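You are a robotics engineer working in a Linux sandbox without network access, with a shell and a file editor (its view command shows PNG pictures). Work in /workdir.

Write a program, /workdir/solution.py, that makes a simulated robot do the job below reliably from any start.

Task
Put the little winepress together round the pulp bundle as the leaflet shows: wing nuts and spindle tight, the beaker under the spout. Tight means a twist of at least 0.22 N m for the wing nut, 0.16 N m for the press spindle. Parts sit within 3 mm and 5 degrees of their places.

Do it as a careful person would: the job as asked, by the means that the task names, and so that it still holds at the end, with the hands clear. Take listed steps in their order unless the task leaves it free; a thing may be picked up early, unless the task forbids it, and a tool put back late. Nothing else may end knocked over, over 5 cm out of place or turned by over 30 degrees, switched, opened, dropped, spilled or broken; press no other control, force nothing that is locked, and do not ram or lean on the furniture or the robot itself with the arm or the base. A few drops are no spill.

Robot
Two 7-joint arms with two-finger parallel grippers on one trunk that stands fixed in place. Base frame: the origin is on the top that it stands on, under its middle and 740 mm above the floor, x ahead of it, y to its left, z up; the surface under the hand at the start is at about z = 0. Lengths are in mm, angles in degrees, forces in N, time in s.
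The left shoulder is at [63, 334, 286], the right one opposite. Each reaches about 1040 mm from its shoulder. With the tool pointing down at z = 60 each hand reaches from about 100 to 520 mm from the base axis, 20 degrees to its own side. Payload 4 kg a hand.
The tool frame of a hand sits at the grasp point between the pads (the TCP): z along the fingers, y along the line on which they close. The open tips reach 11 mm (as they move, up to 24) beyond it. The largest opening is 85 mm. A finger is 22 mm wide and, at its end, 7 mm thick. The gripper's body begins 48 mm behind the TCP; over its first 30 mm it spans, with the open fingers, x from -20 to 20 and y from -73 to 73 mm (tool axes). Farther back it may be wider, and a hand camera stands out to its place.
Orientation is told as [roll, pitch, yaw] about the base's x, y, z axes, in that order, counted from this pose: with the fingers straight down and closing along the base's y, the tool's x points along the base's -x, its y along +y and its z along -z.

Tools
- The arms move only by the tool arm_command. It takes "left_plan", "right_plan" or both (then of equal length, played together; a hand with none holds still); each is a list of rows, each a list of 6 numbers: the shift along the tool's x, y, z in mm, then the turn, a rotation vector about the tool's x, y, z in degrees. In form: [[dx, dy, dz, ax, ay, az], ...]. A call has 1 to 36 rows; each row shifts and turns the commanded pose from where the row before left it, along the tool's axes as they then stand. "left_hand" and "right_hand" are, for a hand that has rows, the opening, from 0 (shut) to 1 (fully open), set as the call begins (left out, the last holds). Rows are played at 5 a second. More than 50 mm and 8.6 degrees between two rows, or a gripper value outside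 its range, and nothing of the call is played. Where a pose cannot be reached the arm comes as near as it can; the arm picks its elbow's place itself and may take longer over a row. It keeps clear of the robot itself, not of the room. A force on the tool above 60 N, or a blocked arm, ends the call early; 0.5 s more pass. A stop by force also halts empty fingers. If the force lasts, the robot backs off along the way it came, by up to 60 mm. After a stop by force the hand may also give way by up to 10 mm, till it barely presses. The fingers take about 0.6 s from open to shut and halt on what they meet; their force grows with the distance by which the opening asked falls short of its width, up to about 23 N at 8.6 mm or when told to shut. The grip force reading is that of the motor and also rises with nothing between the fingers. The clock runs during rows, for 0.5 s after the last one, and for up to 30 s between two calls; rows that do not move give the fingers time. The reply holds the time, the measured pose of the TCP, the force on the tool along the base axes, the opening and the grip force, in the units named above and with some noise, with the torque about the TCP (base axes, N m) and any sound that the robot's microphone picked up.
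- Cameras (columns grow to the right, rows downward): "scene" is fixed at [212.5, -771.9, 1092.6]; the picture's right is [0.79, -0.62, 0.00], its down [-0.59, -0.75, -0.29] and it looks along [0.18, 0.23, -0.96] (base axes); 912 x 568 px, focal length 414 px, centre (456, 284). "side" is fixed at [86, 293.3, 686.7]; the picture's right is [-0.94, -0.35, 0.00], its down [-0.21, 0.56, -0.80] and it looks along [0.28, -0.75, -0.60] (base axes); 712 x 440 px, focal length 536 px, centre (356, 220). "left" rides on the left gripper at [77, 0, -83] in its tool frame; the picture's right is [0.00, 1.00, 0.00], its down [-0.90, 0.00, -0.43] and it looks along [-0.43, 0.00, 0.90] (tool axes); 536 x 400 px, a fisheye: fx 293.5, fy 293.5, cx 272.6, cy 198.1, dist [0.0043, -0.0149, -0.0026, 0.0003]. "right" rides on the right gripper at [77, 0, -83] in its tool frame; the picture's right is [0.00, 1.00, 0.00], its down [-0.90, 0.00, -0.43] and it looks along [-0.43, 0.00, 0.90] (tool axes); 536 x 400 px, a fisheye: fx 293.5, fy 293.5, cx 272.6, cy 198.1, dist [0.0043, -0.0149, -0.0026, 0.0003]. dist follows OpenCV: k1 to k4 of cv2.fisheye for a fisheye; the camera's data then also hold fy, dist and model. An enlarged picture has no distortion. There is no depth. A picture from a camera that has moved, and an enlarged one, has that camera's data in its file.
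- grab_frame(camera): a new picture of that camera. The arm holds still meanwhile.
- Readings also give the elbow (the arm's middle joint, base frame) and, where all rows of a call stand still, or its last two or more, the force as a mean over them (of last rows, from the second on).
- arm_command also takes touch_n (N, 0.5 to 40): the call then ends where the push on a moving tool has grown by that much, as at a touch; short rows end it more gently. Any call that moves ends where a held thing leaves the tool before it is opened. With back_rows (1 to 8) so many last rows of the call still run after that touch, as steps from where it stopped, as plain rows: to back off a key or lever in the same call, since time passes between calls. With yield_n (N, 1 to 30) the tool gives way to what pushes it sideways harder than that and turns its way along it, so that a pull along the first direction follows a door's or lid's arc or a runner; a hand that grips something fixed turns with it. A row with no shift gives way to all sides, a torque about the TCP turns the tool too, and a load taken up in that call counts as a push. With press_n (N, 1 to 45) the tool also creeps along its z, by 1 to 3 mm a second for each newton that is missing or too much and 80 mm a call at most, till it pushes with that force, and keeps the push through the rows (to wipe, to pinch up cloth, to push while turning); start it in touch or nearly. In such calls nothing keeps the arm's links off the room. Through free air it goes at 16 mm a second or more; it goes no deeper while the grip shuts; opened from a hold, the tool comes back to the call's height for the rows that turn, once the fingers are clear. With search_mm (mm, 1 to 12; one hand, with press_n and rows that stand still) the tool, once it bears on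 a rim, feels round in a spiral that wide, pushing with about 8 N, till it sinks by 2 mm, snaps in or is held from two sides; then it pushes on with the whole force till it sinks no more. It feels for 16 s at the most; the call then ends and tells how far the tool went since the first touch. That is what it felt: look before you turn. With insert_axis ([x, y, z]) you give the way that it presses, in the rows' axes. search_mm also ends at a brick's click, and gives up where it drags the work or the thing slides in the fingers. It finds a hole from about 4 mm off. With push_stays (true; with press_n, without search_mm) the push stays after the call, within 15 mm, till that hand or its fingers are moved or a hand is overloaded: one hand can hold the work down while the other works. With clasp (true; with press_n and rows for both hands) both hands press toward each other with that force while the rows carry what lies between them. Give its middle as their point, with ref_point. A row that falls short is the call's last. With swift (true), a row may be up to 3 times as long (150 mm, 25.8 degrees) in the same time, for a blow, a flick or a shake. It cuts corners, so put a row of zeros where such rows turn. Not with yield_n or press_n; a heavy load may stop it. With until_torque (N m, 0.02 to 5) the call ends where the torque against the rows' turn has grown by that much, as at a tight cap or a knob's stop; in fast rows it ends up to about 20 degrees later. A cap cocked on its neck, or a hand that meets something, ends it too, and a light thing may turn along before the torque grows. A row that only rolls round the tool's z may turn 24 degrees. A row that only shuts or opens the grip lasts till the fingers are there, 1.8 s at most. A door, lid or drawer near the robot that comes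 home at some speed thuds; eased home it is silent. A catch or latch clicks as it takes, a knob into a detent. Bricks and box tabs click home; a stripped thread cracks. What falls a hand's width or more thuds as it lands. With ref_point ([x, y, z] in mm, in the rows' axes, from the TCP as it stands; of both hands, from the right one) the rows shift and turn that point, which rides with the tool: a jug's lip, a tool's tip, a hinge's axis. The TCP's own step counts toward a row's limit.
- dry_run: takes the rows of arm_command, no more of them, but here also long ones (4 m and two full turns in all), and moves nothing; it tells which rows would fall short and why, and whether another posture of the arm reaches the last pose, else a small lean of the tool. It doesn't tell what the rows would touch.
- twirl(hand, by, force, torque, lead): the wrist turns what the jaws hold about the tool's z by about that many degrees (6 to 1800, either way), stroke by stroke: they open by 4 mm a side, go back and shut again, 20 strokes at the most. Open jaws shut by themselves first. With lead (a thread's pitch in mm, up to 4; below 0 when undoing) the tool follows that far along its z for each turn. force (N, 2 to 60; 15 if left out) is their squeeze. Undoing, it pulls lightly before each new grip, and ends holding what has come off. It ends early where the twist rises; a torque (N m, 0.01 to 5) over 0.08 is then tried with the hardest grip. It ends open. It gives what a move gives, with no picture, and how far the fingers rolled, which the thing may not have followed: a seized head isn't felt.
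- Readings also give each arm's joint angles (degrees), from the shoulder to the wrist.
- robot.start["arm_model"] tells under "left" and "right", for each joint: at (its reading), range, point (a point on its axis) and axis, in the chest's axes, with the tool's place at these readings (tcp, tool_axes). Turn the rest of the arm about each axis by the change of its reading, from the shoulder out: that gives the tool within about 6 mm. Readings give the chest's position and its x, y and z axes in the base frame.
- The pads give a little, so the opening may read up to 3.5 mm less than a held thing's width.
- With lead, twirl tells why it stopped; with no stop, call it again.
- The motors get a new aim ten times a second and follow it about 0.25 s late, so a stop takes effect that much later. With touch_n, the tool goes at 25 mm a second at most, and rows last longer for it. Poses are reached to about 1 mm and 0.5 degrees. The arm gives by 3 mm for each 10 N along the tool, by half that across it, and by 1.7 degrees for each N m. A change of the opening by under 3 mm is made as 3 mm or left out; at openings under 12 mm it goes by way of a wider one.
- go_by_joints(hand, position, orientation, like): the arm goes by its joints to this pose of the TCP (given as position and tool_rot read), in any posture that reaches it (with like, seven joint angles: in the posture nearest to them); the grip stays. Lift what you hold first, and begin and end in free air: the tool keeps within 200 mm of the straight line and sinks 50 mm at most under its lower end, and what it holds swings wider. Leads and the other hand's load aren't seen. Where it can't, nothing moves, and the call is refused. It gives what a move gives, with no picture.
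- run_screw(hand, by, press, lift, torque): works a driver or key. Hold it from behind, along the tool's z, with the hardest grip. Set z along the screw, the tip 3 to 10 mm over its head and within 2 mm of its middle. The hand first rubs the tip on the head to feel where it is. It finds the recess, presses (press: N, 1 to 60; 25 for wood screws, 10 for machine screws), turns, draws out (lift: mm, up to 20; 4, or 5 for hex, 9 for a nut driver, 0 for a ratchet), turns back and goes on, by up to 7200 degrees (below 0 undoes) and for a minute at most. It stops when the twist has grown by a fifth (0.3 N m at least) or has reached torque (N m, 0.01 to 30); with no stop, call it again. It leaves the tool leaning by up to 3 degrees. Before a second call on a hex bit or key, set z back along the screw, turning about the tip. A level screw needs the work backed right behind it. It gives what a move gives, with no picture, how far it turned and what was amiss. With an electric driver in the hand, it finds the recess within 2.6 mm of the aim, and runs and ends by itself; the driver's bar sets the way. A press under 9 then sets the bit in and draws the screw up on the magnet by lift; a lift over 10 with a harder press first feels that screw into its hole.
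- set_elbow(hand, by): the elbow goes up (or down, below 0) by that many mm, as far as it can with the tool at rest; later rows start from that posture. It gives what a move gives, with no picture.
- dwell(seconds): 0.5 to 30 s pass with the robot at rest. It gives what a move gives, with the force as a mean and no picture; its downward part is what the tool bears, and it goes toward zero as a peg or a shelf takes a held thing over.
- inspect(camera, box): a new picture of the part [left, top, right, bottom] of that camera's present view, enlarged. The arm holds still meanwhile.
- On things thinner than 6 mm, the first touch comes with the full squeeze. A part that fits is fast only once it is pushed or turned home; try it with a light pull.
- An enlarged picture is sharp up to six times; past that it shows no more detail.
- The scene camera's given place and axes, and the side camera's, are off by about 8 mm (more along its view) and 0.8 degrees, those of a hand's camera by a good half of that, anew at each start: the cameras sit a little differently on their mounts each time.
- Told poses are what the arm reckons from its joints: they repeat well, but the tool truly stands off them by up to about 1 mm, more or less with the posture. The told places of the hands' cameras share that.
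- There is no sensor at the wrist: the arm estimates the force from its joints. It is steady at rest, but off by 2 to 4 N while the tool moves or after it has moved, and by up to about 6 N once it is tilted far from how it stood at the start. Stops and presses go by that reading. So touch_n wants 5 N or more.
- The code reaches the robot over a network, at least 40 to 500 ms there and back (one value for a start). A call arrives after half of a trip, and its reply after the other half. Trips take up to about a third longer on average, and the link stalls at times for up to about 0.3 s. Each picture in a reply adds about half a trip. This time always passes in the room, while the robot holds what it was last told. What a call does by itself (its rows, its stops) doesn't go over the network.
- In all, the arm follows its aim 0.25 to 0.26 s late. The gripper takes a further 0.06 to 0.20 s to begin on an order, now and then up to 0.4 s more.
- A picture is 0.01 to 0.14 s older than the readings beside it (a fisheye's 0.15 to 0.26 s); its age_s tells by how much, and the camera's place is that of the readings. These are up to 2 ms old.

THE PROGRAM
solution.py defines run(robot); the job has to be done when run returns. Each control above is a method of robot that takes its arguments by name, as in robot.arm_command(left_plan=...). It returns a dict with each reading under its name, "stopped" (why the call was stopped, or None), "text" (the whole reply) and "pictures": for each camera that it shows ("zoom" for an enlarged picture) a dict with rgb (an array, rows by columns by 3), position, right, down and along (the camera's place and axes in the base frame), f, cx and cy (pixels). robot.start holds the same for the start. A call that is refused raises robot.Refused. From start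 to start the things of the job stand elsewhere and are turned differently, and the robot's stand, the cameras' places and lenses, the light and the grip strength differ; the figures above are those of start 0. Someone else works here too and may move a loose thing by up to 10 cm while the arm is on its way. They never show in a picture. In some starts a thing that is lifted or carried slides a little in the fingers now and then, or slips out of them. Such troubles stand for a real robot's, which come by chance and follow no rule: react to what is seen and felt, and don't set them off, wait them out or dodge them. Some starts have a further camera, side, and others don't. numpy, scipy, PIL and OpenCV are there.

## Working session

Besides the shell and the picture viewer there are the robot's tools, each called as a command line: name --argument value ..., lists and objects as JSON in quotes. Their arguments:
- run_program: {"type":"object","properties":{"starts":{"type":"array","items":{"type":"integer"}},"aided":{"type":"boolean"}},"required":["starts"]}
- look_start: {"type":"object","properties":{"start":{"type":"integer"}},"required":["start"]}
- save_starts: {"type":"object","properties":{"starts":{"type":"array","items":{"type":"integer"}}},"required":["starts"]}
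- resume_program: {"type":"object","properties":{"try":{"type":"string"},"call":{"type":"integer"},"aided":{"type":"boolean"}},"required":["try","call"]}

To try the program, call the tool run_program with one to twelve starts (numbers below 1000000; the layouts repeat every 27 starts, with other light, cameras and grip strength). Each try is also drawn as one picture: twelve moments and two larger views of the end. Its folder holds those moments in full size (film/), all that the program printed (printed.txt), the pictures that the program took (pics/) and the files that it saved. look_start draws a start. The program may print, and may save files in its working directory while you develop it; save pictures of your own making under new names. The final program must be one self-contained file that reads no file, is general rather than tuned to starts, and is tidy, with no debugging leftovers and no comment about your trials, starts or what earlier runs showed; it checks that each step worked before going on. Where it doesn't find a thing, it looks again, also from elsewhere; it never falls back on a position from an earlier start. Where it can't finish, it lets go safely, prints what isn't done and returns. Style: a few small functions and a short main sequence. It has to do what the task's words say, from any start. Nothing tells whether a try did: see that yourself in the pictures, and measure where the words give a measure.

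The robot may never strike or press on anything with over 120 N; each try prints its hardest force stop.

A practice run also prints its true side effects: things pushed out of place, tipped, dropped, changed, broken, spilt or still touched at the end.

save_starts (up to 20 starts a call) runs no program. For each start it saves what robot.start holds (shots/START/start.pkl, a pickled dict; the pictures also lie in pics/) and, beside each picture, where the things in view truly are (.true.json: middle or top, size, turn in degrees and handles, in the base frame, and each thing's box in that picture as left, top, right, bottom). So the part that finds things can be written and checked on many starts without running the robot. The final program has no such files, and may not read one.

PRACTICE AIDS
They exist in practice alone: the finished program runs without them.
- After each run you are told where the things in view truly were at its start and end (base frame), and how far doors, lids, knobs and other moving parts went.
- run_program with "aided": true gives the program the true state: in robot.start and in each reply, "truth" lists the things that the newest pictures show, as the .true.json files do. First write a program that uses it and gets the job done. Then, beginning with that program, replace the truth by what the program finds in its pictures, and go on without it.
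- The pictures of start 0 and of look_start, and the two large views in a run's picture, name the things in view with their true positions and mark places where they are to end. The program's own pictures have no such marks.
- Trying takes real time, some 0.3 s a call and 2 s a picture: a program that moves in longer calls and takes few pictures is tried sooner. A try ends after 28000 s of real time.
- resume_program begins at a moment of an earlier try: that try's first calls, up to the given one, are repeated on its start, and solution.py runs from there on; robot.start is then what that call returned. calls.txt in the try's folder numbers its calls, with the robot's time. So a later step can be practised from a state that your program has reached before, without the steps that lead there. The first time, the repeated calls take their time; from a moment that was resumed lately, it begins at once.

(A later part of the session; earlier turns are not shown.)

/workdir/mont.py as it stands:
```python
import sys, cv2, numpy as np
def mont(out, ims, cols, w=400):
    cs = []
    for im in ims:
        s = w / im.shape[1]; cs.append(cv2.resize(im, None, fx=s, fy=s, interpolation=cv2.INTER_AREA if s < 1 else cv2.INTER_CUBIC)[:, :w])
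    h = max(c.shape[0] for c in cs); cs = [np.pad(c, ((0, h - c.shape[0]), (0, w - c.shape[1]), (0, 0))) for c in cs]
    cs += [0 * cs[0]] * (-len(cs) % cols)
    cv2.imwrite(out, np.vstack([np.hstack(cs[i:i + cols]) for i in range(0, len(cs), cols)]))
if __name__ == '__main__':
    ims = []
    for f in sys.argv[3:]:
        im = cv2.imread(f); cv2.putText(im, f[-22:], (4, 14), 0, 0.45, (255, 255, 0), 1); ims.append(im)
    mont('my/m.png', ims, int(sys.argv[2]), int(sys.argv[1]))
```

```bash
cd /workdir && cat src/10_geometry.py src/30_vision.py src/40_motion.py src/dev.py
```

```text
"""Put the little winepress together with the right arm, guided by its hand camera.

Parts are found by matching their edges to pictures. Poses are 4 x 4 matrices; lengths are
in mm and angles in degrees. A part's origin is the middle of its underside.
"""
from collections import namedtuple
from contextlib import suppress
from functools import lru_cache, partial
from itertools import product
from operator import itemgetter

import cv2
import numpy as np
from scipy.optimize import least_squares
from scipy.spatial import ConvexHull
from scipy.spatial.transform import Rotation

norm = np.linalg.norm
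inv = np.linalg.inv


class Failed(Exception):
    """A step did not work; the message says what went wrong."""


class Lost(Failed):
    """A part cannot be found, so that trying again is of no use."""


# ---------------------------------------------------------------- geometry

def pose(x=0, y=0, z=0, yaw=0, pitch=0, roll=0):
    T = np.eye(4)
    T[:3, :3] = Rotation.from_euler('xyz', [roll, pitch, yaw], degrees=True).as_matrix()
    T[:3, 3] = x, y, z
    return T


def step(rows):
    """The poses that rows of a shift and a rotation vector stand for."""
    rows = np.asarray(rows, float)
    T = np.zeros(rows.shape[:-1] + (4, 4))
    turns = Rotation.from_rotvec(np.radians(rows[..., 3:]).reshape(-1, 3)).as_matrix()
    T[..., :3, :3] = turns.reshape(rows.shape[:-1] + (3, 3))
    T[..., :3, 3], T[..., 3, 3] = rows[..., :3], 1
    return T


def gap(A, B):
    """The shift and the rotation vector that lead from A to B, in the axes of A."""
    D = inv(A) @ B
    turn = Rotation.from_matrix(D[..., :3, :3]).as_rotvec()
    return np.concatenate([D[..., :3, 3], np.degrees(turn)], -1)


def placed(T, points):
    return points @ np.swapaxes(T[..., :3, :3], -1, -2) + T[..., None, :3, 3]


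def raised(T, by):
    return pose(z=by) @ T


def spun(X, by):
    return np.array([X @ pose(yaw=yaw) for yaw in range(0, 360, by)])


def bearing(v):
    return np.degrees(np.arctan2(v[..., 1], v[..., 0]))


def tilt(T):
    return np.degrees(np.arccos(np.clip(T[..., 2, 2], -1, 1)))


DOWN = pose(pitch=180)


# ---------------------------------------------------------------- pictures

def camera_pose(picture):
    T = np.eye(4)
    T[:3] = np.column_stack([picture[key] for key in ('right', 'down', 'along', 'position')])
    return T


def to_pixels(lens, points):
    """Where points given in the camera's axes show in its picture."""
    xy, depth = points[..., :2], points[..., 2:]
    if lens.get('model') == 'fisheye':
        r = np.hypot(xy[..., :1], xy[..., 1:]) + 1e-9
        angle = np.minimum(np.arctan2(r, depth), 1.3)
        xy = xy / r * angle * np.polyval([*lens['dist'][::-1], 1], angle ** 2)
    else:
        xy = xy / np.maximum(depth, 1)
    return xy * (lens['f'], lens.get('fy', lens['f'])) + (lens['cx'], lens['cy'])


def sample(image, pixels):
    flat = pixels.reshape(-1, pixels.shape[-2], 2).astype(np.float32)
    values = cv2.remap(image, flat, None, cv2.INTER_LINEAR, borderMode=cv2.BORDER_REPLICATE)
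    return values.reshape(pixels.shape[:-1] + image.shape[2:])


def blurred(image, sigma):
    return cv2.GaussianBlur(image, (0, 0), sigma)


def edge_field(image):
    """For each pixel the doubled direction across its edge: a vector of length 1 on a clear one."""
    gx, gy = (cv2.Sobel(blurred(image, 0.7), -1, *d) for d in ((1, 0), (0, 1)))
    energy = (gx ** 2 + gy ** 2).sum(2)
    scale = cv2.dilate(energy, np.ones((3, 3))) + 0.02 + 4 * np.median(energy)
    return np.dstack([(gx ** 2 - gy ** 2).sum(2), (2 * gx * gy).sum(2)]) / scale[..., None]


def doubled(normals):
    x, y = normals.T
    return np.column_stack([x * x - y * y, 2 * x * y])


class View:
    """A picture of the hand camera."""

    mount = np.eye(4)  # the camera on the tool, as told
    error = np.eye(4)  # how it truly stands off that

    def __init__(self, picture, width, load=()):
        self.lens, self.told = picture, camera_pose(picture)
        self.tool = self.told @ inv(View.mount)
        self.riders = [(gripper(round(width)), self.tool, 1)] + [(shape, self.tool @ X, 3) for shape, X in load]
        self.image = np.log(picture['rgb'].astype(np.float32) + 25)
        self.field = edge_field(self.image)

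    @property
    def camera(self):
        return self.told @ View.error

    def pixels(self, X, points):
        return to_pixels(self.lens, placed(inv(self.camera) @ X, points))

    def shows(self, points, things=()):
        """Which points are in the picture, and hidden neither by the gripper nor by things."""
        uv, eye = self.pixels(np.eye(4), points), self.camera[:3, 3]
        free = ((uv > 4) & (uv < np.array(self.image.shape[1::-1]) - 5)).all(1)
        for shape, X, grown in self.riders + [(*thing, -0.4) for thing in things]:
            free[free] = ~shape.hides(placed(inv(X), points[free]), placed(inv(X), eye[None])[0], grown)
        return free

    def edges(self, shape, X, others):
        """The edge points of a shape at X that show, and the normals of the edges in the picture."""
        points, ways = shape.outline((inv(X) @ self.camera)[:3, 3])
        shown = self.shows(placed(X, points), [(shape, X), *others])
        points, ways = points[shown], ways[shown]
        along = self.pixels(X, points + 0.1 * ways) - self.pixels(X, points)
        return points, along[:, ::-1] * (1, -1) / (norm(along, axis=1, keepdims=True) + 1e-9)

    def offsets(self, uv, normals, reach):
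        """How far along their normals the nearest edges lie from uv, and how much each is worth."""
        t = np.arange(-reach - 1.5, reach + 1.6, 0.5)
        at = uv[:, None] + t[:, None] * normals[:, None]
        profile = sum(sample(self.image, at + s * normals[:, None, ::-1] * (1, -1)) for s in (-1.5, 0, 1.5)) / 3
        slope = norm(profile[:, 4:] - profile[:, :-4], axis=2)
        left, mid, right, t = slope[:, :-2], slope[:, 1:-1], slope[:, 2:], t[3:-3]
        peaks = np.where((mid >= left) & (mid > right), mid, 0)
        best = np.arange(len(uv)), (np.sqrt(peaks) * np.exp(-(t / reach) ** 2)).argmax(1)
        offset = t[best[1]] + 0.25 * ((left - right) / np.minimum(left - 2 * mid + right, -1e-6))[best].clip(-1, 1)
        return offset, peaks[best] ** 2 / (peaks[best] ** 2 + 0.004) / (1 + (3 * offset / reach) ** 2)


def agreement(views, edges, poses, blur=0.7):
    """How well edge points, carried to each of the poses, lie on like edges of the pictures."""
    total = sum((sample(blurred(view.field, blur), view.pixels(poses, points)) * doubled(normals)).sum((-1, -2))
                for view, (points, normals) in zip(views, edges) if len(points))
    return total / max(30, sum(len(points) for points, _ in edges)) + np.zeros(poses.shape[:-2])


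def match(shape, X, views, others):
    return float(agreement(views, [view.edges(shape, X, others) for view in views], X))


def clearest(views, points, others):
    """The three views that show the points best."""
    return sorted(views, key=lambda view: norm(view.camera[:3, 3] - points.mean(0)) / 500
                  - view.shows(points, others).mean())[:3]


def refine(shape, views, others, place, d, spread):
    """Gauss-Newton steps that draw the edges of a shape at place(d) onto those in the pictures."""
    for reach in (4, 3, 2, 2):
        matrix, vector = np.diag(spread ** -2.0), -d / spread ** 2
        poses = place(d + np.vstack([np.zeros(6), 0.05 * np.eye(6)]))
        for view in views:
            points, normals = view.edges(shape, poses[0], others)
            if len(points):
                uv = view.pixels(poses, points)
                offset, weight = view.offsets(uv[0], normals, reach)
                slopes = ((uv[1:] - uv[0]) * normals).sum(2) / 0.05
                matrix += slopes * weight @ slopes.T
                vector += slopes * weight @ offset
        d = d + np.linalg.solve(matrix, vector)
    return d


def fit(shape, X, views, spread, others=(), pivot=None):
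    """The pose near X where a shape matches the pictures best, and how well it does (0 to 1).

    spread tells how far off X may be, along and about the axes of pivot (or its own).
    """
    pivot, spread = X if pivot is None else pivot, np.maximum(spread, 0.01)
    random = np.random.default_rng(0)

    def place(d):
        return pivot @ step(d) @ inv(pivot) @ X

    best = np.zeros((1, 6))
    for share in (1, 0.45, 0.2, 0.1):
        edges = [view.edges(shape, place(best[0]), others) for view in views]
        every = sum(len(points) for points, _ in edges) // 200 + 1
        edges = [(points[::every], normals[::every]) for points, normals in edges]
        view, points = max(zip(views, (points for points, _ in edges)), key=lambda pair: len(pair[1]))
        if len(points) < 4:
            return X, 0
        noise = random.normal(size=(1200, 6)) * spread * share
        scatter = view.pixels(place(best[0] + noise[:50]), points).std(0).mean()
        tries = np.vstack([best, np.resize(best, noise.shape) + noise])
        scores = agreement(views, edges, place(tries), np.clip(scatter / 5, 0.8, 5))
        best = tries[np.argsort(-scores * (1 - 0.008 * ((tries / spread) ** 2).sum(1)))[:30]]
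    X = place(refine(shape, views, others, place, best[0], spread))
    return X, match(shape, X, views, others)


def narrowest(fits, good):
    """Of ever wider fits the first that is good; a wider one counts only if it matches clearly better."""
    best = next(fits)
    while best[1] < good and (wider := next(fits, None)):
        best = wider if wider[1] > 1.2 * best[1] else best
    return best


def calibrate(views, press, close_up, fingers):
    """Find how the camera truly sits, from views of the press and one of the fingers; returns the press's pose."""
    def sighting(shape, X, view, spread):
        X, quality = fit(shape, X, [view], spread)
        log('calibration fit', round(quality, 2), gap(view.tool, X) if shape is fingers else ''); keep(view, shape, X, ())  #dev
        points = view.edges(shape, X, ())[0]
        return [(view, points, view.pixels(X, points))] * (quality > 0.4)

    def misfit(d):
        View.error = step(d[:6])
        errors = [view.pixels(view.tool if view is close_up else press @ step(d[6:]), points) - uv
                  for view, points, uv in seen]
        return np.concatenate([error.ravel() / 8 for error in errors] + [d / (5, 5, 5, .6, .6, .6, 10, 10, .3, .1, .1, 5)])

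    press = pose(*press[:2, 3], 0, bearing(press[:3, 0]))
    seen = sum((sighting(PRESS, press, view, (6, 6, 5, 0.7, 0.7, 2)) for view in views), [])
    if len(seen) < 3:
        raise Failed('the pictures do not show the base clearly')
    d = least_squares(misfit, np.zeros(12), loss='soft_l1').x
    log('calibrated', d.round(2).tolist(), round(abs(misfit(d)[:-12]).mean() * 8, 2))  #dev
    close_up.riders = []
    seen += sighting(fingers, close_up.tool, close_up, (0.7, 1, 0.7, 0, 0, 0))
    d = least_squares(misfit, d, loss='soft_l1').x
    log('calibrated', d.round(2).tolist(), round(abs(misfit(d)[:-12]).mean() * 8, 2))  #dev
    View.error = step(d[:6])
    return press @ step(d[6:])


# ---------------------------------------------------------------- the arm

SHOULDER = np.array([60, -330, 286])
UPPER_ARM, FOREARM, HAND = 421, 314, 310
MAP_CORNER, MAP_CELL, MAP_SIZE = np.array([-200, -1200]), 2, (900, 600)


def joints(T):
    """The joint angles (7 x ...) at which the arm reaches tool poses T with its elbow up."""
    def turn(a, b, axis):
        return np.arctan2((np.cross(a, b) * axis).sum(-1), (a * b).sum(-1))

    way = T[..., :3, 2]
    wrist = T[..., :3, 3] - HAND * way - SHOULDER
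    span = norm(wrist, axis=-1)
    swing = np.arctan2(wrist[..., 1], wrist[..., 0])
    elbow = np.arccos(np.clip((span ** 2 - UPPER_ARM ** 2 - FOREARM ** 2) / (2 * UPPER_ARM * FOREARM), -1, 1))
    lift = np.arccos(wrist[..., 2] / span) - np.arctan2(FOREARM * np.sin(elbow), UPPER_ARM + FOREARM * np.cos(elbow))
    out = np.sin(lift + elbow)
    forearm = np.stack([out * np.cos(swing), out * np.sin(swing), np.cos(lift + elbow)], -1)
    across = np.stack([-np.sin(swing), np.cos(swing), 0 * swing], -1)
    hinge = np.cross(forearm, way)
    bend = np.arctan2(norm(hinge, axis=-1), (forearm * way).sum(-1))
    return np.degrees([swing, lift, 0 * swing, elbow, turn(across, hinge, -forearm), bend,
                       turn(hinge, -T[..., :3, 1], -way)])


def strain(T):
    """How awkward tool poses are for the arm: infinite out of reach, 0 in easy reach."""
    swing, _, _, elbow, twist, bend, spin = joints(T)
    slack = np.array([(143.5 - elbow) / 10, (elbow - 10) / 25, (113 - bend) / 15, (bend - 12) / 15,
                      (150 - abs(twist)) / 50, (165 - abs(spin)) / 50, (150 - abs(swing)) / 30])
    return np.where(slack.min(0) > 0, (np.clip(1 - slack, 0, 1) ** 2).sum(0), np.inf)


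def line(A, B, mm=45, degrees=8):
    """Poses after A on the straight way to B."""
    d = gap(A, B)
    count = int(max(norm(d[:3]) / mm, norm(d[3:]) / degrees)) + 1
    return A @ step(np.outer(np.arange(1, count + 1) / count, d))


def through(corners, mm):
    return np.concatenate([line(A, B, mm) for A, B in zip(corners, corners[1:])])


def way_out(T, aside, first, rise):
    """The corners of a way from T: up by first, to the side by the shift aside, and on up to rise."""
    return [T, raised(T, first), aside @ raised(T, first), aside @ raised(T, rise)]


def to_polar(T):
    """A tool pose as radius and bearing from the shoulder, height, lean about x and y, and yaw."""
    offset, axis = T[:3, 3] - SHOULDER, np.cross([0, 0, -1], T[:3, 2])
    lean = axis / (norm(axis) + 1e-9) * (180 - tilt(T))
    yaw = bearing((inv(step([0, 0, 0, *lean])) @ T @ DOWN)[:3, 0])
    return np.array([norm(offset[:2]), bearing(offset), T[2, 3], lean[0], lean[1], yaw])


def from_polar(p):
    r, swing, z, lean_x, lean_y, yaw = np.transpose(p)
    x, y, o = SHOULDER[0] + r * np.cos(np.radians(swing)), SHOULDER[1] + r * np.sin(np.radians(swing)), 0 * r
    return step(np.stack([x, y, z, lean_x, lean_y, o], -1)) @ step(np.stack([o, o, o, o, o, yaw], -1)) @ DOWN


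def overhead(p, height, lean):
    """Polar pose p lifted to height, with that share of its lean, and drawn into easy reach."""
    p = np.array([p[0], p[1], max(p[2], height), p[3] * lean, p[4] * lean, p[5]])
    radii = p[0] + np.array(sorted(range(-250, 251, 10), key=abs))
    elbows = joints(from_polar([[r, *p[1:]] for r in radii]))[3]
    p[0] = radii[np.argmax((elbows > 22) & (elbows < 141) & (radii > 130))]
    return p


def routes(A, B):
    """Ways from A to B: up, round the shoulder and down again."""
    a, b = to_polar(A), to_polar(B)
    for height, lean, wrap in product((0, 160, 230, 290, 350, 400), (1, 0), (0, 360, -360)):
        end = b + [0, 0, 0, 0, 0, wrap]
        if abs(end[5] - a[5]) > 400:
            continue
        corners, path = [a, overhead(a, height, lean), overhead(end, height, lean), end], [A[None]]
        for p, q in zip(corners, corners[1:]):
            fine = from_polar(np.linspace(p, q, 9))
            d = gap(fine[:-1], fine[1:])
            count = int(np.ceil(8 * max(norm(d[:, :3], axis=1).max() / 45, norm(d[:, 3:], axis=1).max() / 8.2) - 0.01))
            path += [from_polar(np.linspace(p, q, count + 1))] * (count > 0)
        yield np.concatenate(path)


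class Room:
    """How high things stand on the table, as a map with a close margin and one with a wide one."""

    def __init__(self, things):
        self.easiest = {}  # the seats that were worked out in this room
        heights = np.zeros(MAP_SIZE, np.float32)
        solids = [placed(X, solid) for shape, X in things for solid in shape.solids]
        for solid in sorted(solids, key=lambda s: s[:, 2].max()):
            cells = np.round((solid[:, :2] - MAP_CORNER) / MAP_CELL).astype(np.int32)
            cv2.fillConvexPoly(heights, cv2.convexHull(cells), float(solid[:, 2].max()))
        self.close, self.wide = (cv2.dilate(heights, cv2.getStructuringElement(cv2.MORPH_ELLIPSE, (n, n))) + above
                                 for n, above in ((3, 1), (17, 14)))

    def height(self, points, wide=False):
        cells = np.round((points[..., :2] - MAP_CORNER) / MAP_CELL).astype(int)
        cells = np.clip(cells, 0, np.array(MAP_SIZE[::-1]) - 1)
        return (self.wide if wide else self.close)[cells[..., 1], cells[..., 0]]

    def hits(self, T, points, wide=False):
        """Whether the points, carried to each of the poses T, would touch anything."""
        at = placed(T, points)
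        return (at[..., 2] < self.height(at, wide)).any(-1)

    def cost(self, path, points):
        """The length of a path, with more for close passes; infinite if it is barred."""
        if np.isinf(strain(path[2:])).any() or (abs(np.diff(joints(path[2:])[[4, 6]])) > 60).any():
            return np.inf
        fine = (path[:-1, None] @ step(gap(path[:-1], path[1:])[:, None] * [[0], [1 / 3], [2 / 3]])).reshape(-1, 4, 4)
        clear_of_ends = np.minimum(*(norm(gap(end, fine), axis=1) for end in path[[0, -1]]))
        if self.hits(fine[clear_of_ends > 12], points).any():
            return np.inf
        return len(path) + 3 * self.hits(fine[clear_of_ends > 40], points, wide=True).sum()


class Hand:
    """The right hand: where it is, where it was sent, and its moves."""

    def __init__(self, robot):
        self.robot = robot
        self.read(robot.start)
        self.aim = self.at

    def read(self, reply):
        roll, pitch, yaw = reply['right_tool_rot']
        self.at = pose(*reply['right_position'], yaw, pitch, roll) @ DOWN
        self.width, self.twist, self.elbow = reply['right_grip_width'], reply['right_torque'][2], reply['right_elbow'][2]
        self.reply = reply  #dev
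        return reply['stopped']

    def rows(self, path):
        """The rows that lead through the poses of path, rounded as the arm takes them, and where they end."""
        rows, T = [], self.aim
        for goal in path:
            row = gap(T, goal)
            rows.append(row[:3].round(1).tolist() + row[3:].round(2).tolist())
            T = T @ step(rows[-1])
        return rows, T

    def play(self, path, width=None, **options):
        """Run through the poses of path. Returns why the move was stopped, or None."""
        if width is not None:
            options['right_hand'] = width / 85
        for first in range(0, len(path), 36):
            start, part = self.aim, path[first:first + 36]
            rows, end = self.rows(part)
            stopped = self.read(self.robot.arm_command(right_plan=rows, **options))
            self.aim = end
            trace(self, len(part), options)  #dev
            if stopped and 'measured one' not in stopped:
                fine = np.concatenate([line(A, B, 0.2, 0.2) for A, B in zip([start, *part], part)])
                self.aim = fine[norm(gap(self.at, fine), axis=1).argmin()]
            if 'measured one' in (stopped or '') or norm(gap(self.aim, self.at)) > 9:
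                self.aim = self.at
            if stopped:
                return stopped
        return None

    def move(self, goal, mm=45, wait=0, **options):
        """Go straight to goal, by mm in each row, and stay for wait rows."""
        return self.play([*line(self.aim, goal, mm), *[goal] * wait], **options)

    def roll(self, angle, pace, sink=0, wait=0, **options):
        """After wait rows, turn clockwise about the tool's axis by pace in each row, and sink along it."""
        shares = [0] * wait + [*np.linspace(0, 1, int(abs(angle) / pace) + 2)[1:]]
        return self.play([self.aim @ pose(z=sink * share, yaw=angle * share) for share in shares], **options)

    def toward(self, goal):
        """The aim that brings the hand to a goal near by, given how it now stands off its aim."""
        return self.aim @ inv(self.at) @ goal

    def grip(self, width):
        self.play([self.aim], width)
        return self.width

    def press(self, path, **options):
        """Run through the poses of path while bearing down lightly."""
        stopped = self.play(path, press_n=8, insert_axis=(-self.aim[2, :3]).tolist(), **options)
        self.aim = self.at
        return stopped

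    def feel(self):
        """Bear down on a rim and feel round for the hole. Returns whether the hand was felt to sink."""
        stopped = self.press([self.aim], search_mm=6)
        log('FEEL', self.reply['text'].split('\n')[-1], '|', self.reply['stopped'])  #dev
        return 'sank' in (stopped or '')

    def lift_elbow(self):
        """Bring the elbow back up if it has sunk to one side."""
        sunk = SHOULDER[2] + UPPER_ARM * np.cos(np.radians(joints(self.at)[1])) - self.elbow
        if sunk > 60:
            with suppress(self.robot.Refused):
                self.read(self.robot.set_elbow(hand='right', by=round(sunk)))
            log('ELBOW', round(sunk), self.elbow); trace(self, 0, 'elbow')  #dev

    def can_follow(self, path):
        every = len(path) // 36 + 1
        reply = self.robot.dry_run(right_plan=self.rows(path[::-1][::every][::-1])[0])
        if 'fall short' in reply['text']: log('  dry run:', reply['text'][:300])  #dev
        return 'fall short' not in reply['text']

    def go_by_joints(self, goal):
        """Go to goal, in free air, and end with the elbow up."""
        turn = Rotation.from_matrix((goal @ DOWN)[:3, :3]).as_euler('xyz', degrees=True)
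        try:
            stopped = self.read(self.robot.go_by_joints(
                hand='right', position=goal[:3, 3].tolist(), orientation=turn.tolist(), like=joints(goal).tolist()))
        except self.robot.Refused as error:
            raise Failed(error)
        self.aim = self.at if stopped else goal
        trace(self, 0, 'joints')  #dev
import pickle, time, os  #dev
np.set_printoptions(precision=1, suppress=True, linewidth=220)  #dev
_LOG = [None]; _KEEP = []  #dev
def log(*a):  #dev
    if _LOG[0] is None: _LOG[0] = open('log.txt', 'w')  #dev
    print(*a, file=_LOG[0], flush=True)  #dev
def show(X): return np.round([*X[:3, 3], *Rotation.from_matrix(X[:3, :3]).as_euler('xyz', degrees=True)], 1)  #dev
def trace(h, n, o):  #dev
    l = h.reply; extra = [x for x in l['text'].split('\n') if not x.startswith(('time', 'left_', 'right_', 'chest', 'right joints', 'left joints'))]  #dev
    log('   t', l['time'], n, o or '', show(h.at @ DOWN), 'err', gap(h.aim, h.at), 'F', l['right_force'], 'Tz', l['right_torque'][2], 'w', l['right_grip_width'], 'J', [round(j) for j in l['right_joint angles']], ' | '.join(extra)[:160])  #dev
def keep(view, shape, X, others):  #dev
    im = view.lens['rgb'][:, :, ::-1].copy()  #dev
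    for u in view.pixels(X, view.edges(shape, X, others)[0]): cv2.circle(im, tuple(int(round(c * 16)) for c in u), 10, (0, 255, 0), -1, cv2.LINE_AA, 4)  #dev
    _KEEP.append(1); cv2.imwrite(f'fit{len(_KEEP):03d}.jpg', im); log('     -> fit%03d' % len(_KEEP))  #dev
def state(b, tag):  #dev
    pickle.dump(([(p.kind.name, p.X, p.done, p.homes, p.seat) for p in b.parts], View.error, View.mount, []), open(f'state_{tag}.pkl', 'wb')); log('STATE', tag, 't', b.hand.reply['time'])  #dev
_search, _N = Bench.search, []  #dev
def _capped(self, part):  #dev
    _N.append(1)  #dev
    if len(_N) > 10: raise Lost('dev cap on searches')  #dev
    return _search(self, part)  #dev
Bench.search = _capped  #dev
```

```bash
cd /workdir && cat src/20_shapes.py; cat ed.py mk.py an.py seg.sh build.py; ls; ls tries 2>/dev/null | tail -15
```

```text
# ---------------------------------------------------------------- shapes

def circle(r, z, x=0, y=0, start=0, end=360, corners=48):
    a = np.radians(np.linspace(start, end, corners + 1))
    return np.column_stack([x + r * np.cos(a), y + r * np.sin(a), np.full_like(a, z)])


def rod(r, z0, z1, x=0, y=0):
    return np.vstack([circle(r, z, x, y, corners=int(np.clip(r, 16, 32)))[1:] for z in (z0, z1)])


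def box(xs, ys, zs):
    return np.array(list(product(xs, ys, zs)), float)


def wall(r0, r1, z0, z1):
    """A ring, as convex pieces."""
    return [np.vstack([circle(r, z, 0, 0, a, a + 30, 2) for r in (r0, r1) for z in (z0, z1)])
            for a in range(0, 360, 30)]


def dots(line, spacing, least=1):
    """Points spread along a line, each followed by the line's direction there."""
    line = np.asarray(line, float)
    pieces = np.diff(line, axis=0)
    lengths = norm(pieces, axis=1)
    ends = np.cumsum(lengths)
    count = max(least, round(ends[-1] / spacing))
    along = (np.arange(count) + 0.5) / count * ends[-1]
    i = np.searchsorted(ends, along)
    ways = pieces[i] / lengths[i, None]
    return np.hstack([line[i + 1] - ways * (ends[i] - along)[:, None], ways])


def creases(solid, *density):
    """Dots on the edges of a convex solid, each followed by the two planes that meet there."""
    hull = ConvexHull(solid)
    planes = hull.equations
    return np.array([[*dot, *planes[i], *planes[j]]
                     for i, near in enumerate(hull.neighbors) for k, j in enumerate(near)
                     if j > i and planes[i, :3] @ planes[j, :3] < 0.9999
                     for dot in dots(solid[np.delete(hull.simplices[i], k)], *density)])


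class Shape:
    """Convex solids whose outlines show, further lines that show, and solids that only add bulk."""

    def __init__(self, outlined, lines=(), bulk=(), spacing=3, least=1):
        self.solids = [*outlined, *bulk]
        self.creases = np.vstack([np.zeros((0, 14))] + [creases(solid, spacing, least) for solid in outlined])
        self.marks = np.vstack([np.zeros((0, 6))] + [dots(line, spacing, least) for line in lines])
        skin = np.vstack(self.solids + [creases(solid, 12)[:, :3] for solid in self.solids])
        self.skin = skin[np.unique(np.round(skin / 5), axis=0, return_index=True)[1]]
        faces = [np.unique(ConvexHull(solid).equations.round(3), axis=0) for solid in self.solids]
        self.faces = np.array([np.resize(f, (max(map(len, faces)), 4)) for f in faces])

    def outline(self, eye):
        """The points at which an eye may see an edge, and the edges' directions."""
        facing = self.creases[:, 6:].reshape(-1, 2, 4) @ [*eye, 1] > 0
        edges = np.vstack([self.marks, self.creases[facing[:, 0] != facing[:, 1], :6]])
        return edges[:, :3], edges[:, 3:]

    def hides(self, points, eye, grown):
        """Which points are behind this shape as seen from eye, if it is grown by so much."""
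        normals, offsets = self.faces[..., :3], self.faces[..., 3] - grown
        a, b = np.tensordot(points, normals, (1, 2)) + offsets, normals @ eye + offsets
        t = a / (a - b + 1e-9)
        enter, leave = np.where(a > 0, t, 0).max(2), np.where(b > 0, t, 1).min(2)
        return ((enter < leave) & ~((a > 0) & (b > 0)).any(2) & (b > 0).any(1)).any(1)


class Group:
    """Shapes that move as one, each with its pose in their common frame."""

    def __init__(self, members):
        self.members = members

    def outline(self, eye):
        pieces = [(X, *shape.outline(placed(inv(X), eye[None])[0])) for shape, X in self.members]
        return (np.vstack([placed(X, points) for X, points, _ in pieces]),
                np.vstack([ways @ X[:3, :3].T for X, _, ways in pieces]))

    def hides(self, points, eye, grown):
        return np.any([shape.hides(placed(inv(X), points), placed(inv(X), eye[None])[0], grown)
                       for shape, X in self.members], axis=0)


def finger_reach(width):
    """How far the fingertips stand out beyond the TCP."""
    return 24.3 - 57 * (1 - np.cos(np.arcsin(width / 114 - 0.099)))


@lru_cache(None)
def gripper(width):
    tip, y = finger_reach(width), width / 2
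    solids = [box((-20, 20), (-45, 45), (-106, -50)), box((-56, 0), (-19, 19), (-127, -83)),
              box((0, 78), (-45, 45), (-180, -140)), rod(44, -310, -104),
              np.vstack([box((89, 101), (-15, 15), (-90, -122)), box((30, 80), (-15, 15), (-104, -122))])]
    for s in (-1, 1):
        solids += [np.vstack([box((-11, 11), (s * y, s * (y + 7)), (tip,)),
                              box((-11, 11), (s * y, s * (y + 14)), (tip - 14, tip - 38))]),
                   np.vstack([box((-17, 17), (s * y, s * (y + 26)), (tip - 40,)),
                              box((-19, 19), (s * 5, s * (64 + width / 9)), (-60, -90))])]
    return Shape([], bulk=solids)


def finger_faces(width):
    """The sides of the fingers that face the hand camera."""
    corners = box((11,), width / 2 + np.array([1.1, 6.1]), finger_reach(width) - np.array([3.8, 37.5]))[[0, 1, 3, 2, 0]]
    return Shape([], [corners, corners * (1, -1, 1)], [box((-20, 20), (-45, 45), (-106, -50))], 1)


def press_shape():
    posts = [rod(*sizes, x) for x in (-125, 125) for sizes in ((8, 50, 172), (4, 172, 202))]
    leg = np.vstack([box((116.8, 133.2), (14,), (27, 50)), box((117.5, 132.5), (70.5,), (0, 10)),
                     box((117.5, 132.5), (56.5,), (0,))])
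    stand = [leg * side for side in box((1, -1), (1, -1), (1,))] + [box((-137.2, 137.2), (-15, 15), (32, 50.5))]
    bulk = [rod(91.8, 50, 70), rod(72, 70, 76), box((-34, 34), (-147, -70), (0, 4)),
            box((-30, 30), (-88, -70), (4, 50)), box((-11, 11), (-108, -88), (53, 66))]
    lines = [circle(r, 70, start=-80, end=260) for r in (87.7, 91.8)]
    lines += [circle(r, 4, 0, -116, 150, 390) for r in (24.5, 27.8)]
    lines += [[(-34, -105, 4), (-34, -147, 4), (34, -147, 4), (34, -105, 4)]]
    for slot, (y, z, half) in product(SLOTS, ((-4.7, 18.3, 16), (4.6, 18.3, 16), (11.1, 20.6, 23))):
        lines.append(placed(slot, box((-half, half), (y,), (z,))))
    return Shape(posts + stand, lines, bulk, 6)


def stave_shape():
    def octagon(x, y, corner, z):
        half = np.array([(x - corner, -y, z), (x, corner - y, z), (x, y - corner, z), (x - corner, y, z)])
        return half, half * (-1, 1, 1)

    top = octagon(15.4, 3.1, 1.9, 94)
    solid = np.vstack([*octagon(15.4, 3.1, 1.9, 0), *octagon(17.4, 4.5, 2.2, 2.1), *octagon(17.4, 4.5, 2.2, 91.9), *top])
    return Shape([solid], top * 4, spacing=2.5, least=4)  # only the ends show a swing in its plane


def beam_shape():
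    holes = [circle(r, 18, x) for r, x in ((7.6, 0), (14.5, 0), (4.5, -125), (4.5, 125))]
    corners = box((-141, 141), (-16.8, 16.8), (0, 18))
    return Shape([corners], [corners[[1, 3, 7, 5, 1]]] + holes * 5)  # only the holes show a shift along it


def nut_shape():
    corners = (9, 3), (18.8, 5.5), (22.8, 14.5), (20.8, 22.5), (14.2, 22.7), (9, 13)
    wings = [np.array([(s * x, y, z) for x, z in corners for y in (-2.3, 2.3)]) for s in (-1, 1)]
    return Shape([rod(9.55, 0, 13), *wings], [circle(4.3, 0), circle(4.3, 13), circle(9.55, 13)], spacing=1.5)


def spindle_shape():
    bar = np.vstack([box((-x, x), (-y, y), (60.5 - z, 60.5 + z))
                     for x, y, z in ((27.6, 3.6, 4.6), (24.2, 6.6, 4.8), (23.5, 3.8, 8), (26.5, 5.6, 6.9))])
    pilot = np.vstack([rod(2.7, 0, 1), rod(5.2, 3.7, 21)])
    shape = Shape([bar, pilot, rod(6.7, 21, 49.5), rod(10.9, 49.5, 67.5)], spacing=1.5)
    tip = shape.creases[shape.creases[:, 2] < 4]
    shape.creases = np.vstack([shape.creases] + [tip] * 4)  # only the tip shows a swing about the handle
    return shape


def leaflet_shape():
    def across(*profile):
        return np.array([(x, y, z) for x, z in profile for y in (-210, 210)])

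    slices = [across((x, 0), (x, 1.725 * x), (x + 25, 1.725 * (x + 25)), (x + 25, 0)) for x in range(0, 125, 25)]
    sheet = across((0, 0), (149, 257))[[3, 1, 0, 2]]
    return Shape([], [sheet], slices + [across((125, 0), (125, 216), (149, 257), (240, 0))], 10)


SLOTS = [pose(yaw=40 * k - 160) @ pose(0, 59.5, 58) for k in range(9)]
STUDS = [pose(x, 0, 197.5) for x in (-125, 125)]
UNDER_SPOUT = pose(0, -116, 4)
PRESS, STAVE, BEAM, NUT, SPINDLE = press_shape(), stave_shape(), beam_shape(), nut_shape(), spindle_shape()
BUNDLE = Shape([np.vstack([rod(49.5, 9.5, 25), rod(47.5, 4, 31.5), rod(40, 0, 1)])], [circle(10.2, 55)] * 3,
               [rod(10.2, 32, 55)])
HOOP = Shape([], [circle(56.2, 19), circle(70.5, 19), circle(70.5, 0)],
             wall(56.2, 70.5, 16, 19) + wall(68, 70.5, 0, 16), 4)
FOLLOWER = Shape([rod(52, 0, 13), rod(20, 13, 42)], [circle(52, 13), circle(13, 45)])
BEAKER = Shape([np.vstack([rod(21, 0, 1), rod(23.2, 2, 3), rod(24.8, 37, 38)])], [circle(24.8, 38), circle(22, 38)],
               spacing=2)
BLOCK = Shape([box((-27.7, 27.7), (-27.7, 27.7), (0, 30))], [circle(7.8, 30)])
RACK = Shape([box((-79, 79), (-65, 65), (0, 20))], spacing=5)
LEAFLET = leaflet_shape()
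TRUNK = Shape([], bulk=[rod(50, 0, 150), rod(25, 0, 900), rod(55, 0, 330, 60, -330), rod(55, 0, 330, 60, 330)])
def sub(f,a,b,n=1):
    f=[g for g in __import__('glob').glob('/workdir/src/*.py') if g.split('/')[-1].startswith(f)][0]
    s=open(f).read(); assert s.count(a)>=1,(f,a); assert n==0 or s.count(a)==n,(f,a,s.count(a)); open(f,'w').write(s.replace(a,b))
def between(f,a,b,new):
    """replace from a up to (not including) b"""
    f=[g for g in __import__('glob').glob('/workdir/src/*.py') if g.split('/')[-1].startswith(f)][0]
    s=open(f).read(); i=s.index(a); j=s.index(b,i+1) if b else len(s); open(f,'w').write(s[:i]+new+s[j:])
# mk.py run tag -> prints python that restores state
import pickle,sys,numpy as np
def inline(run,tag):
    parts,err,mount,cleared=pickle.load(open(f'runs/{run}/state_{tag}.pkl','rb'))
    L=lambda X:'np.array(%r)'%np.round(X,5).tolist()
    s='def restore(robot):\n    _LOG[0]=None; _KEEP.clear()\n    robot.start.setdefault("pictures",{})\n    if "right" not in robot.start["pictures"] or "right_position" not in robot.start:\n        r=robot.dwell(seconds=0.5); r["pictures"]=robot.grab_frame(camera="right")["pictures"]; robot.start=r\n    b=Bench(robot); View.error=%s; View.mount=%s\n'%(L(err),L(mount))
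    for n,X,d,o,se in parts: s+='    p=Part(KINDS[%r],%s); b.parts.append(p); p.done=%r; p.homes=[%s]; p.seat=%s\n'%(n,L(X),d,','.join(map(L,[] if o is None else o if isinstance(o,list) else [o])),None if se is None else L(se))
    s+='    return b\n'
    return s
if __name__=='__main__': open('st.py','w').write(inline(*sys.argv[1:3]))
# an.py runprefix [starts]: anomalies only
import sys,re,glob
def nums(s): return [float(x) for x in re.findall(r'-?\d+\.?\d*',s)]
for d in sorted(glob.glob(f'runs/{sys.argv[1]}_start*')):
    if sys.argv[2:] and d.split('start')[1] not in sys.argv[2:]: continue
    out=[];cur=[];odd=False;t=0;T0=0
    for l in open(d+'/log.txt'):
        l=re.sub(r'\s+',' ',l).replace('[ ','[').strip(); w=l.split(' ')
        if w[0]=='t':
            t=float(w[1])
            m=re.search(r'(sound|heard|thud|crack|click|blocked|above 60|60 N|left the tool|leaves)[^|]*',l)
            if m: cur.append('{%s}'%m[0][:50]); odd=True
        elif w[0]=='locate': cur.append('L'+w[2])
        elif w[0]=='grip' and w[2]=='stop' and (not cur or cur[-1][0]!='L'): cur.append('stop')
        elif w[0]=='hold':
            v=nums(l.split('moved')[1]); cur.append('H'+w[2])
            if max(map(abs,v))>3.5: cur.append(str(v).replace(',','')); odd=True
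        elif w[0]=='press':
            v=nums(l.split('moved')[1])
            if max(map(abs,v))>2.2 or float(w[1])<.26: cur.append('P%s%s'%(w[1],[v[0],v[1],v[5]])); odd=True
        elif w[0]=='put': cur.append('put'+w[-1])
        elif w[0]=='FEEL': cur.append('FEEL('+l.split('): ')[1][:22]+')' if '): ' in l else 'FEEL()'); odd=True
        elif w[0]=='offset': cur.append('off'+''.join(l.split(w[1])[1]))
        elif w[0] in('TROUBLE','GAVE'): cur.append('<%s@%d>'%(' '.join(w[1:])[:60],t)); odd=True
        elif w[0]=='NUDGE': cur.append('NUDGE'); odd=True
        elif w[0]=='SEARCH': cur.append('SEARCH'); odd=True
        elif w[0]=='found' and out: cur.append('found'+str([round(x) for x in nums(l)]).replace(',',''))
        elif w[0]=='stroke': 
            if cur and cur[-1].startswith('str'): cur.pop()
            cur.append('str'+w[1])
        elif w[0]=='prove':
            if cur and cur[-1].startswith('pr'): cur.pop()
            cur.append('pr'+w[1])
        elif w[0]=='STATE':
            if w[1]=='survey': out.append('')
            elif odd or w[1][:4] in ('hoop','bund'): out.append(f'{w[1]}@{t:.0f}: '+' '.join(cur)[:600])
            cur=[];odd=False
    if cur: out.append('END: '+' '.join(cur)[:700])
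    print(d[5:],'\n  '.join(out))
#!/bin/bash
# seg.sh run t0 t1 : log between sim times
awk -v a=$2 -v b=$3 '$1=="t"{t=$2} t>=a&&t<=b' runs/$1/log.txt | sed 's/ \+/ /g; s/\[ /[/g; s/J \[[^]]*\]//; s/np.float64//; s/the commanded pose.*//; s/(right hand)//; s/\(\.[0-9][0-9]\)[0-9]*/\1/g' | grep -v "candidate\|travel" | awk '/-> fit/{printf " %s",$2; next} {printf "\n%s",$0}' | cut -c1-${4:-220}; echo
import glob,sys,re
# build.py [final] | build.py testfile
parts=[open(f).read() for f in sorted(glob.glob('src/[0-9]*.py'))]
src=''.join(parts)
if sys.argv[1:]==['final']:
    src=''.join(l for l in src.splitlines(True) if '#dev' not in l)
else:
    src+='\n\n'+open('src/dev.py').read()+''.join('\n\n'+open(f).read() for f in sys.argv[1:])
open('solution.py','w').write(src); compile(src,'solution.py','exec'); print(len(src.splitlines()),'lines')
__pycache__
all_truth.txt
an.py
build.py
cases.pkl
cases.py
dv.py
e1.py
e10.py
e11.py
e2.py
e3.py
e4.py
e5.py
e6.py
e7.py
e8.py
e9.py
ed.py
fit001.jpg
fit002.jpg
fit003.jpg
fit004.jpg
fit005.jpg
fit006.jpg
fit007.jpg
fit008.jpg
fit009.jpg
fit010.jpg
fit011.jpg
fit012.jpg
fit013.jpg
fit014.jpg
fit015.jpg
fit016.jpg
fit017.jpg
fit018.jpg
fit019.jpg
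fit020.jpg
fit021.jpg
fit022.jpg
fit023.jpg
fit024.jpg
fit025.jpg
fit026.jpg
fit027.jpg
fit028.jpg
fit029.jpg
fit030.jpg
fit031.jpg
fit032.jpg
fit033.jpg
fit034.jpg
fit035.jpg
fit036.jpg
fit037.jpg
fit038.jpg
fit039.jpg
fit040.jpg
fit041.jpg
fit042.jpg
fit043.jpg
fit044.jpg
fit045.jpg
fit046.jpg
fit047.jpg
fit048.jpg
fit049.jpg
fit050.jpg
fit051.jpg
fit052.jpg
fit053.jpg
fit054.jpg
fitlab.py
fits.py
g1.py
g2.py
g3.py
g4.py
geo.py
hp.py
ld.py
lg.sh
lib0.py
lib1.py
mk.py
mont.py
my
o1.txt
o2.txt
pb.py
pics
runs
samples.py
seg.sh
shots
slips.py
solution.py
src
src_026
src_030
src_033
src_034
src_035
src_036
st.py
start0
t1.py
t10.py
t11.py
t12.py
t13.py
t14.py
t15.py
t16.py
t17.py
t18.py
t19.py
t2.py
t20.py
t21.py
t22.py
t23.py
t24.py
t25.py
t26.py
t27.py
t28.py
t29.py
t3.py
t30.py
t31.py
t32.py
t33.py
t34.py
t35.py
t36.py
t4.py
t5.py
t6.py
t7.py
t8.py
t9.py
tb.py
tc.py
tcol.py
td.py
te.py
tf.py
th.py
th2.py
th3.py
tj.py
tk.py
tp.py
ts.py
tsp.py
tsp2.py
tt.py
tv.py
x1.py
x2.py
x3.py
x4.py
x5.py
x6.py
x_drop.py
x_feel.py
x_nudge.py
xd.py
```

```bash
cd /workdir && grep -n "cost inf" runs/036_start*/log.txt | sed 's/ \+/ /g' | cut -c1-200 | head -40; cat t5.py | head -40; cat dv.py | head -60
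```

```text
runs/036_start90/log.txt:942: travel [ 158.4 -697.1 400. -0. 15. 15. ] cost inf 23 top 400.0
runs/036_start96/log.txt:454: travel [250. -0.9 400. 0. 15. 150. ] cost inf 12 top 400.0
runs/036_start96/log.txt:1166: travel [ 565.8 -748.2 78.5 0. -45. 41.3] cost inf 8 top 141.0
runs/036_start96/log.txt:1169: travel [ 565.8 -748.2 78.5 0. -45. 41.3] cost inf 10 top 400.0
runs/036_start96/log.txt:1172: travel [ 568.1 -746.3 79.4 0. -30. 41.3] cost inf 10 top 400.0
runs/036_start96/log.txt:1175: travel [ 568.1 -746.3 79.4 0. -30. 41.3] cost inf 10 top 400.0
runs/036_start96/log.txt:1178: travel [ 565.8 -748.2 78.5 0. -45. 41.3] cost inf 10 top 400.0
runs/036_start96/log.txt:1181: travel [ 565.8 -748.2 78.5 0. -45. 41.3] cost inf 10 top 400.0
runs/036_start96/log.txt:1184: travel [ 568.1 -746.3 79.4 0. -30. 41.3] cost inf 10 top 400.0
runs/036_start96/log.txt:1187: travel [ 568.1 -746.3 79.4 0. -30. 41.3] cost inf 10 top 400.0
runs/036_start96/log.txt:1190: travel [ 565.8 -748.2 78.5 0. -45. 41.3] cost inf 10 top 400.0
runs/036_start96/log.txt:1193: travel [ 565.8 -748.2 78.5 0. -45. 41.3] cost inf 10 top 400.0
runs/036_start96/log.txt:1196: travel [ 568.1 -746.3 79.4 0. -30. 41.3] cost inf 10 top 400.0
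runs/036_start96/log.txt:1199: travel [ 568.1 -746.3 79.4 0. -30. 41.3] cost inf 10 top 400.0
runs/036_start96/log.txt:1202: travel [ 565.8 -748.2 78.5 0. -45. 41.3] cost inf 10 top 400.0
runs/036_start96/log.txt:1205: travel [ 565.8 -748.2 78.5 0. -45. 41.3] cost inf 10 top 400.0
runs/036_start96/log.txt:1208: travel [ 568.1 -746.3 79.4 0. -30. 41.3] cost inf 10 top 400.0
runs/036_start96/log.txt:1211: travel [ 568.1 -746.3 79.4 0. -30. 41.3] cost inf 10 top 400.0
runs/036_start98/log.txt:611: travel [ 589.2 -725.8 47.4 -0.1 50.4 -119.3] cost inf 37 top 74.0
runs/036_start98/log.txt:614: travel [ 589.2 -725.8 47.4 -0.1 50.4 -119.3] cost inf 12 top 400.0
runs/036_start98/log.txt:699: travel [ 589.4 -726. 46.4 -1.1 50. -119.4] cost inf 16 top 74.0
runs/036_start98/log.txt:702: travel [ 589.4 -726. 46.4 -1.1 50. -119.4] cost inf 12 top 400.0
exec(open('dv.py').read())
import sys,types
_LOG[0]=open('/dev/null','w')
def mock(run,tag):
    st=pickle.load(open(f'runs/{run}/state_{tag}.pkl','rb')); View.error,View.mount=st[1],st[2]
    b=Bench.__new__(Bench); b.parts=[]; b.held=None; b.open_spots=[]; b.hand=types.SimpleNamespace(aim=pose(350,-450,300,90)@DOWN)
    for n,X,d,o,s in st[0]:
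        p=Part(KINDS[n],X); p.done=d; p.homes=[] if o is None else o if isinstance(o,list) else [o]; b.parts.append(p)
    return b
def jobof(i):
    k=dict(STEPS[i][1].keywords); n,every=k.pop('name'),k.pop('every'); seats=SEATS[n]
    return n,Job(np.concatenate([spun(s,every) for s in seats]),**k)
if __name__=='__main__':
  for d in sorted(glob.glob('runs/026_start*')):
    run=d[5:]; out=[]
    for i,tag in ((6,'beam0'),(8,'tightnut1'),(10,'tightspindle0')):
        if not os.path.exists(f'{d}/state_{tag}.pkl'): continue
        b=mock(run,tag); n,job=jobof(i)
        for p in b.all(n):
            t=time.time(); g=plan(b,p,job)
            if g is None: out.append(f'{n}:NONE'); continue
            end=g.job.frame(b)@g.seat@inv(p.X)@g.T
            s=f'{n}:{"D" if g.job is job else "S%.0f"%tilt(g.seat)} {g.cost:.1f} l{180-tilt(g.T):.0f}/{180-tilt(end):.0f} {time.time()-t:.0f}s'
            if n=='beaker':
                p.X=b.base.X@g.seat@pose(2,2); g2=plan(b,p,job); s+=f' w{g.width} re:'+('None' if g2 is None else f'{g2.cost:.1f}')
            out.append(s)
    print(run[-2:]," | ".join(out),flush=True)
import glob,json
exec(''.join(open(f).read() for f in sorted(glob.glob('src/[0-9]*.py')))+open('src/dev.py').read())
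from mont import mont
def pic_of(reply): return list(reply['pictures'].values())[0]
def set_mount(start):
    s=pickle.load(open(f'shots/{start%27}/start.pkl','rb')); r,p,y=s['right_tool_rot']
    View.mount=inv(pose(*s['right_position'],y,p,r)@DOWN)@camera_pose(s['pictures']['right']); View.error=np.eye(4)
def draw(view,items,others=(),txt='',scale=1):
    im=cv2.resize(view.lens['rgb'][:,:,::-1].copy(),None,fx=scale,fy=scale,interpolation=cv2.INTER_CUBIC)
    for shape,X in items:
        for u in view.pixels(X,view.edges(shape,X,others)[0]):
            cv2.circle(im,tuple(int(round(((c+.5)*scale-.5)*16)) for c in u),10,(0,255,0),-1,cv2.LINE_AA,4)
    cv2.putText(im,txt,(3,18),0,0.55,(0,255,255),2)
    return im
def truth(s):
    out={}
    for cam in ('scene','side','right','left'):
        try: d=json.load(open(f'shots/{s%27}/pics/000_{cam}.true.json'))
        except Exception: continue
        for t in d['things']: out[(t['name'],tuple(t['centre']))]=t
    return list(out.values())
def runview(f,width=85):
    d=json.load(open(f[:-4]+'.json')); d['rgb']=cv2.imread(f)[:,:,::-1]; return View(d,width)
def dataset(s):
    d=sorted(glob.glob(f'runs/01[5-9]_start{s}'))[0]
    fs=sorted(glob.glob(d+'/pics/*_right.png')); j=json.load(open(fs[0][:-4]+'.json'))
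    st=pickle.load(open(f'shots/{s%27}/start.pkl','rb'))
    set_mount(s)
    return [runview(f) for f in fs[1:]],[runview(f) for f in sorted(glob.glob(d+'/pics/*_zoom.png'))]
def true_base(s):
    t=[t for t in truth(s) if t['name']=='winepress base'][0]
    return pose(*t['centre'][:2],0,t['yaw'])@pose(0,27.5)
def zoom_at(run,t,width=85):
    calls=[float(l.split()[1]) for l in open(f'runs/{run}/calls.txt') if 'inspect' in l]
    return runview(sorted(glob.glob(f'runs/{run}/pics/*_zoom.png'))[next(i for i,c in enumerate(calls) if c>=t)],width)
```

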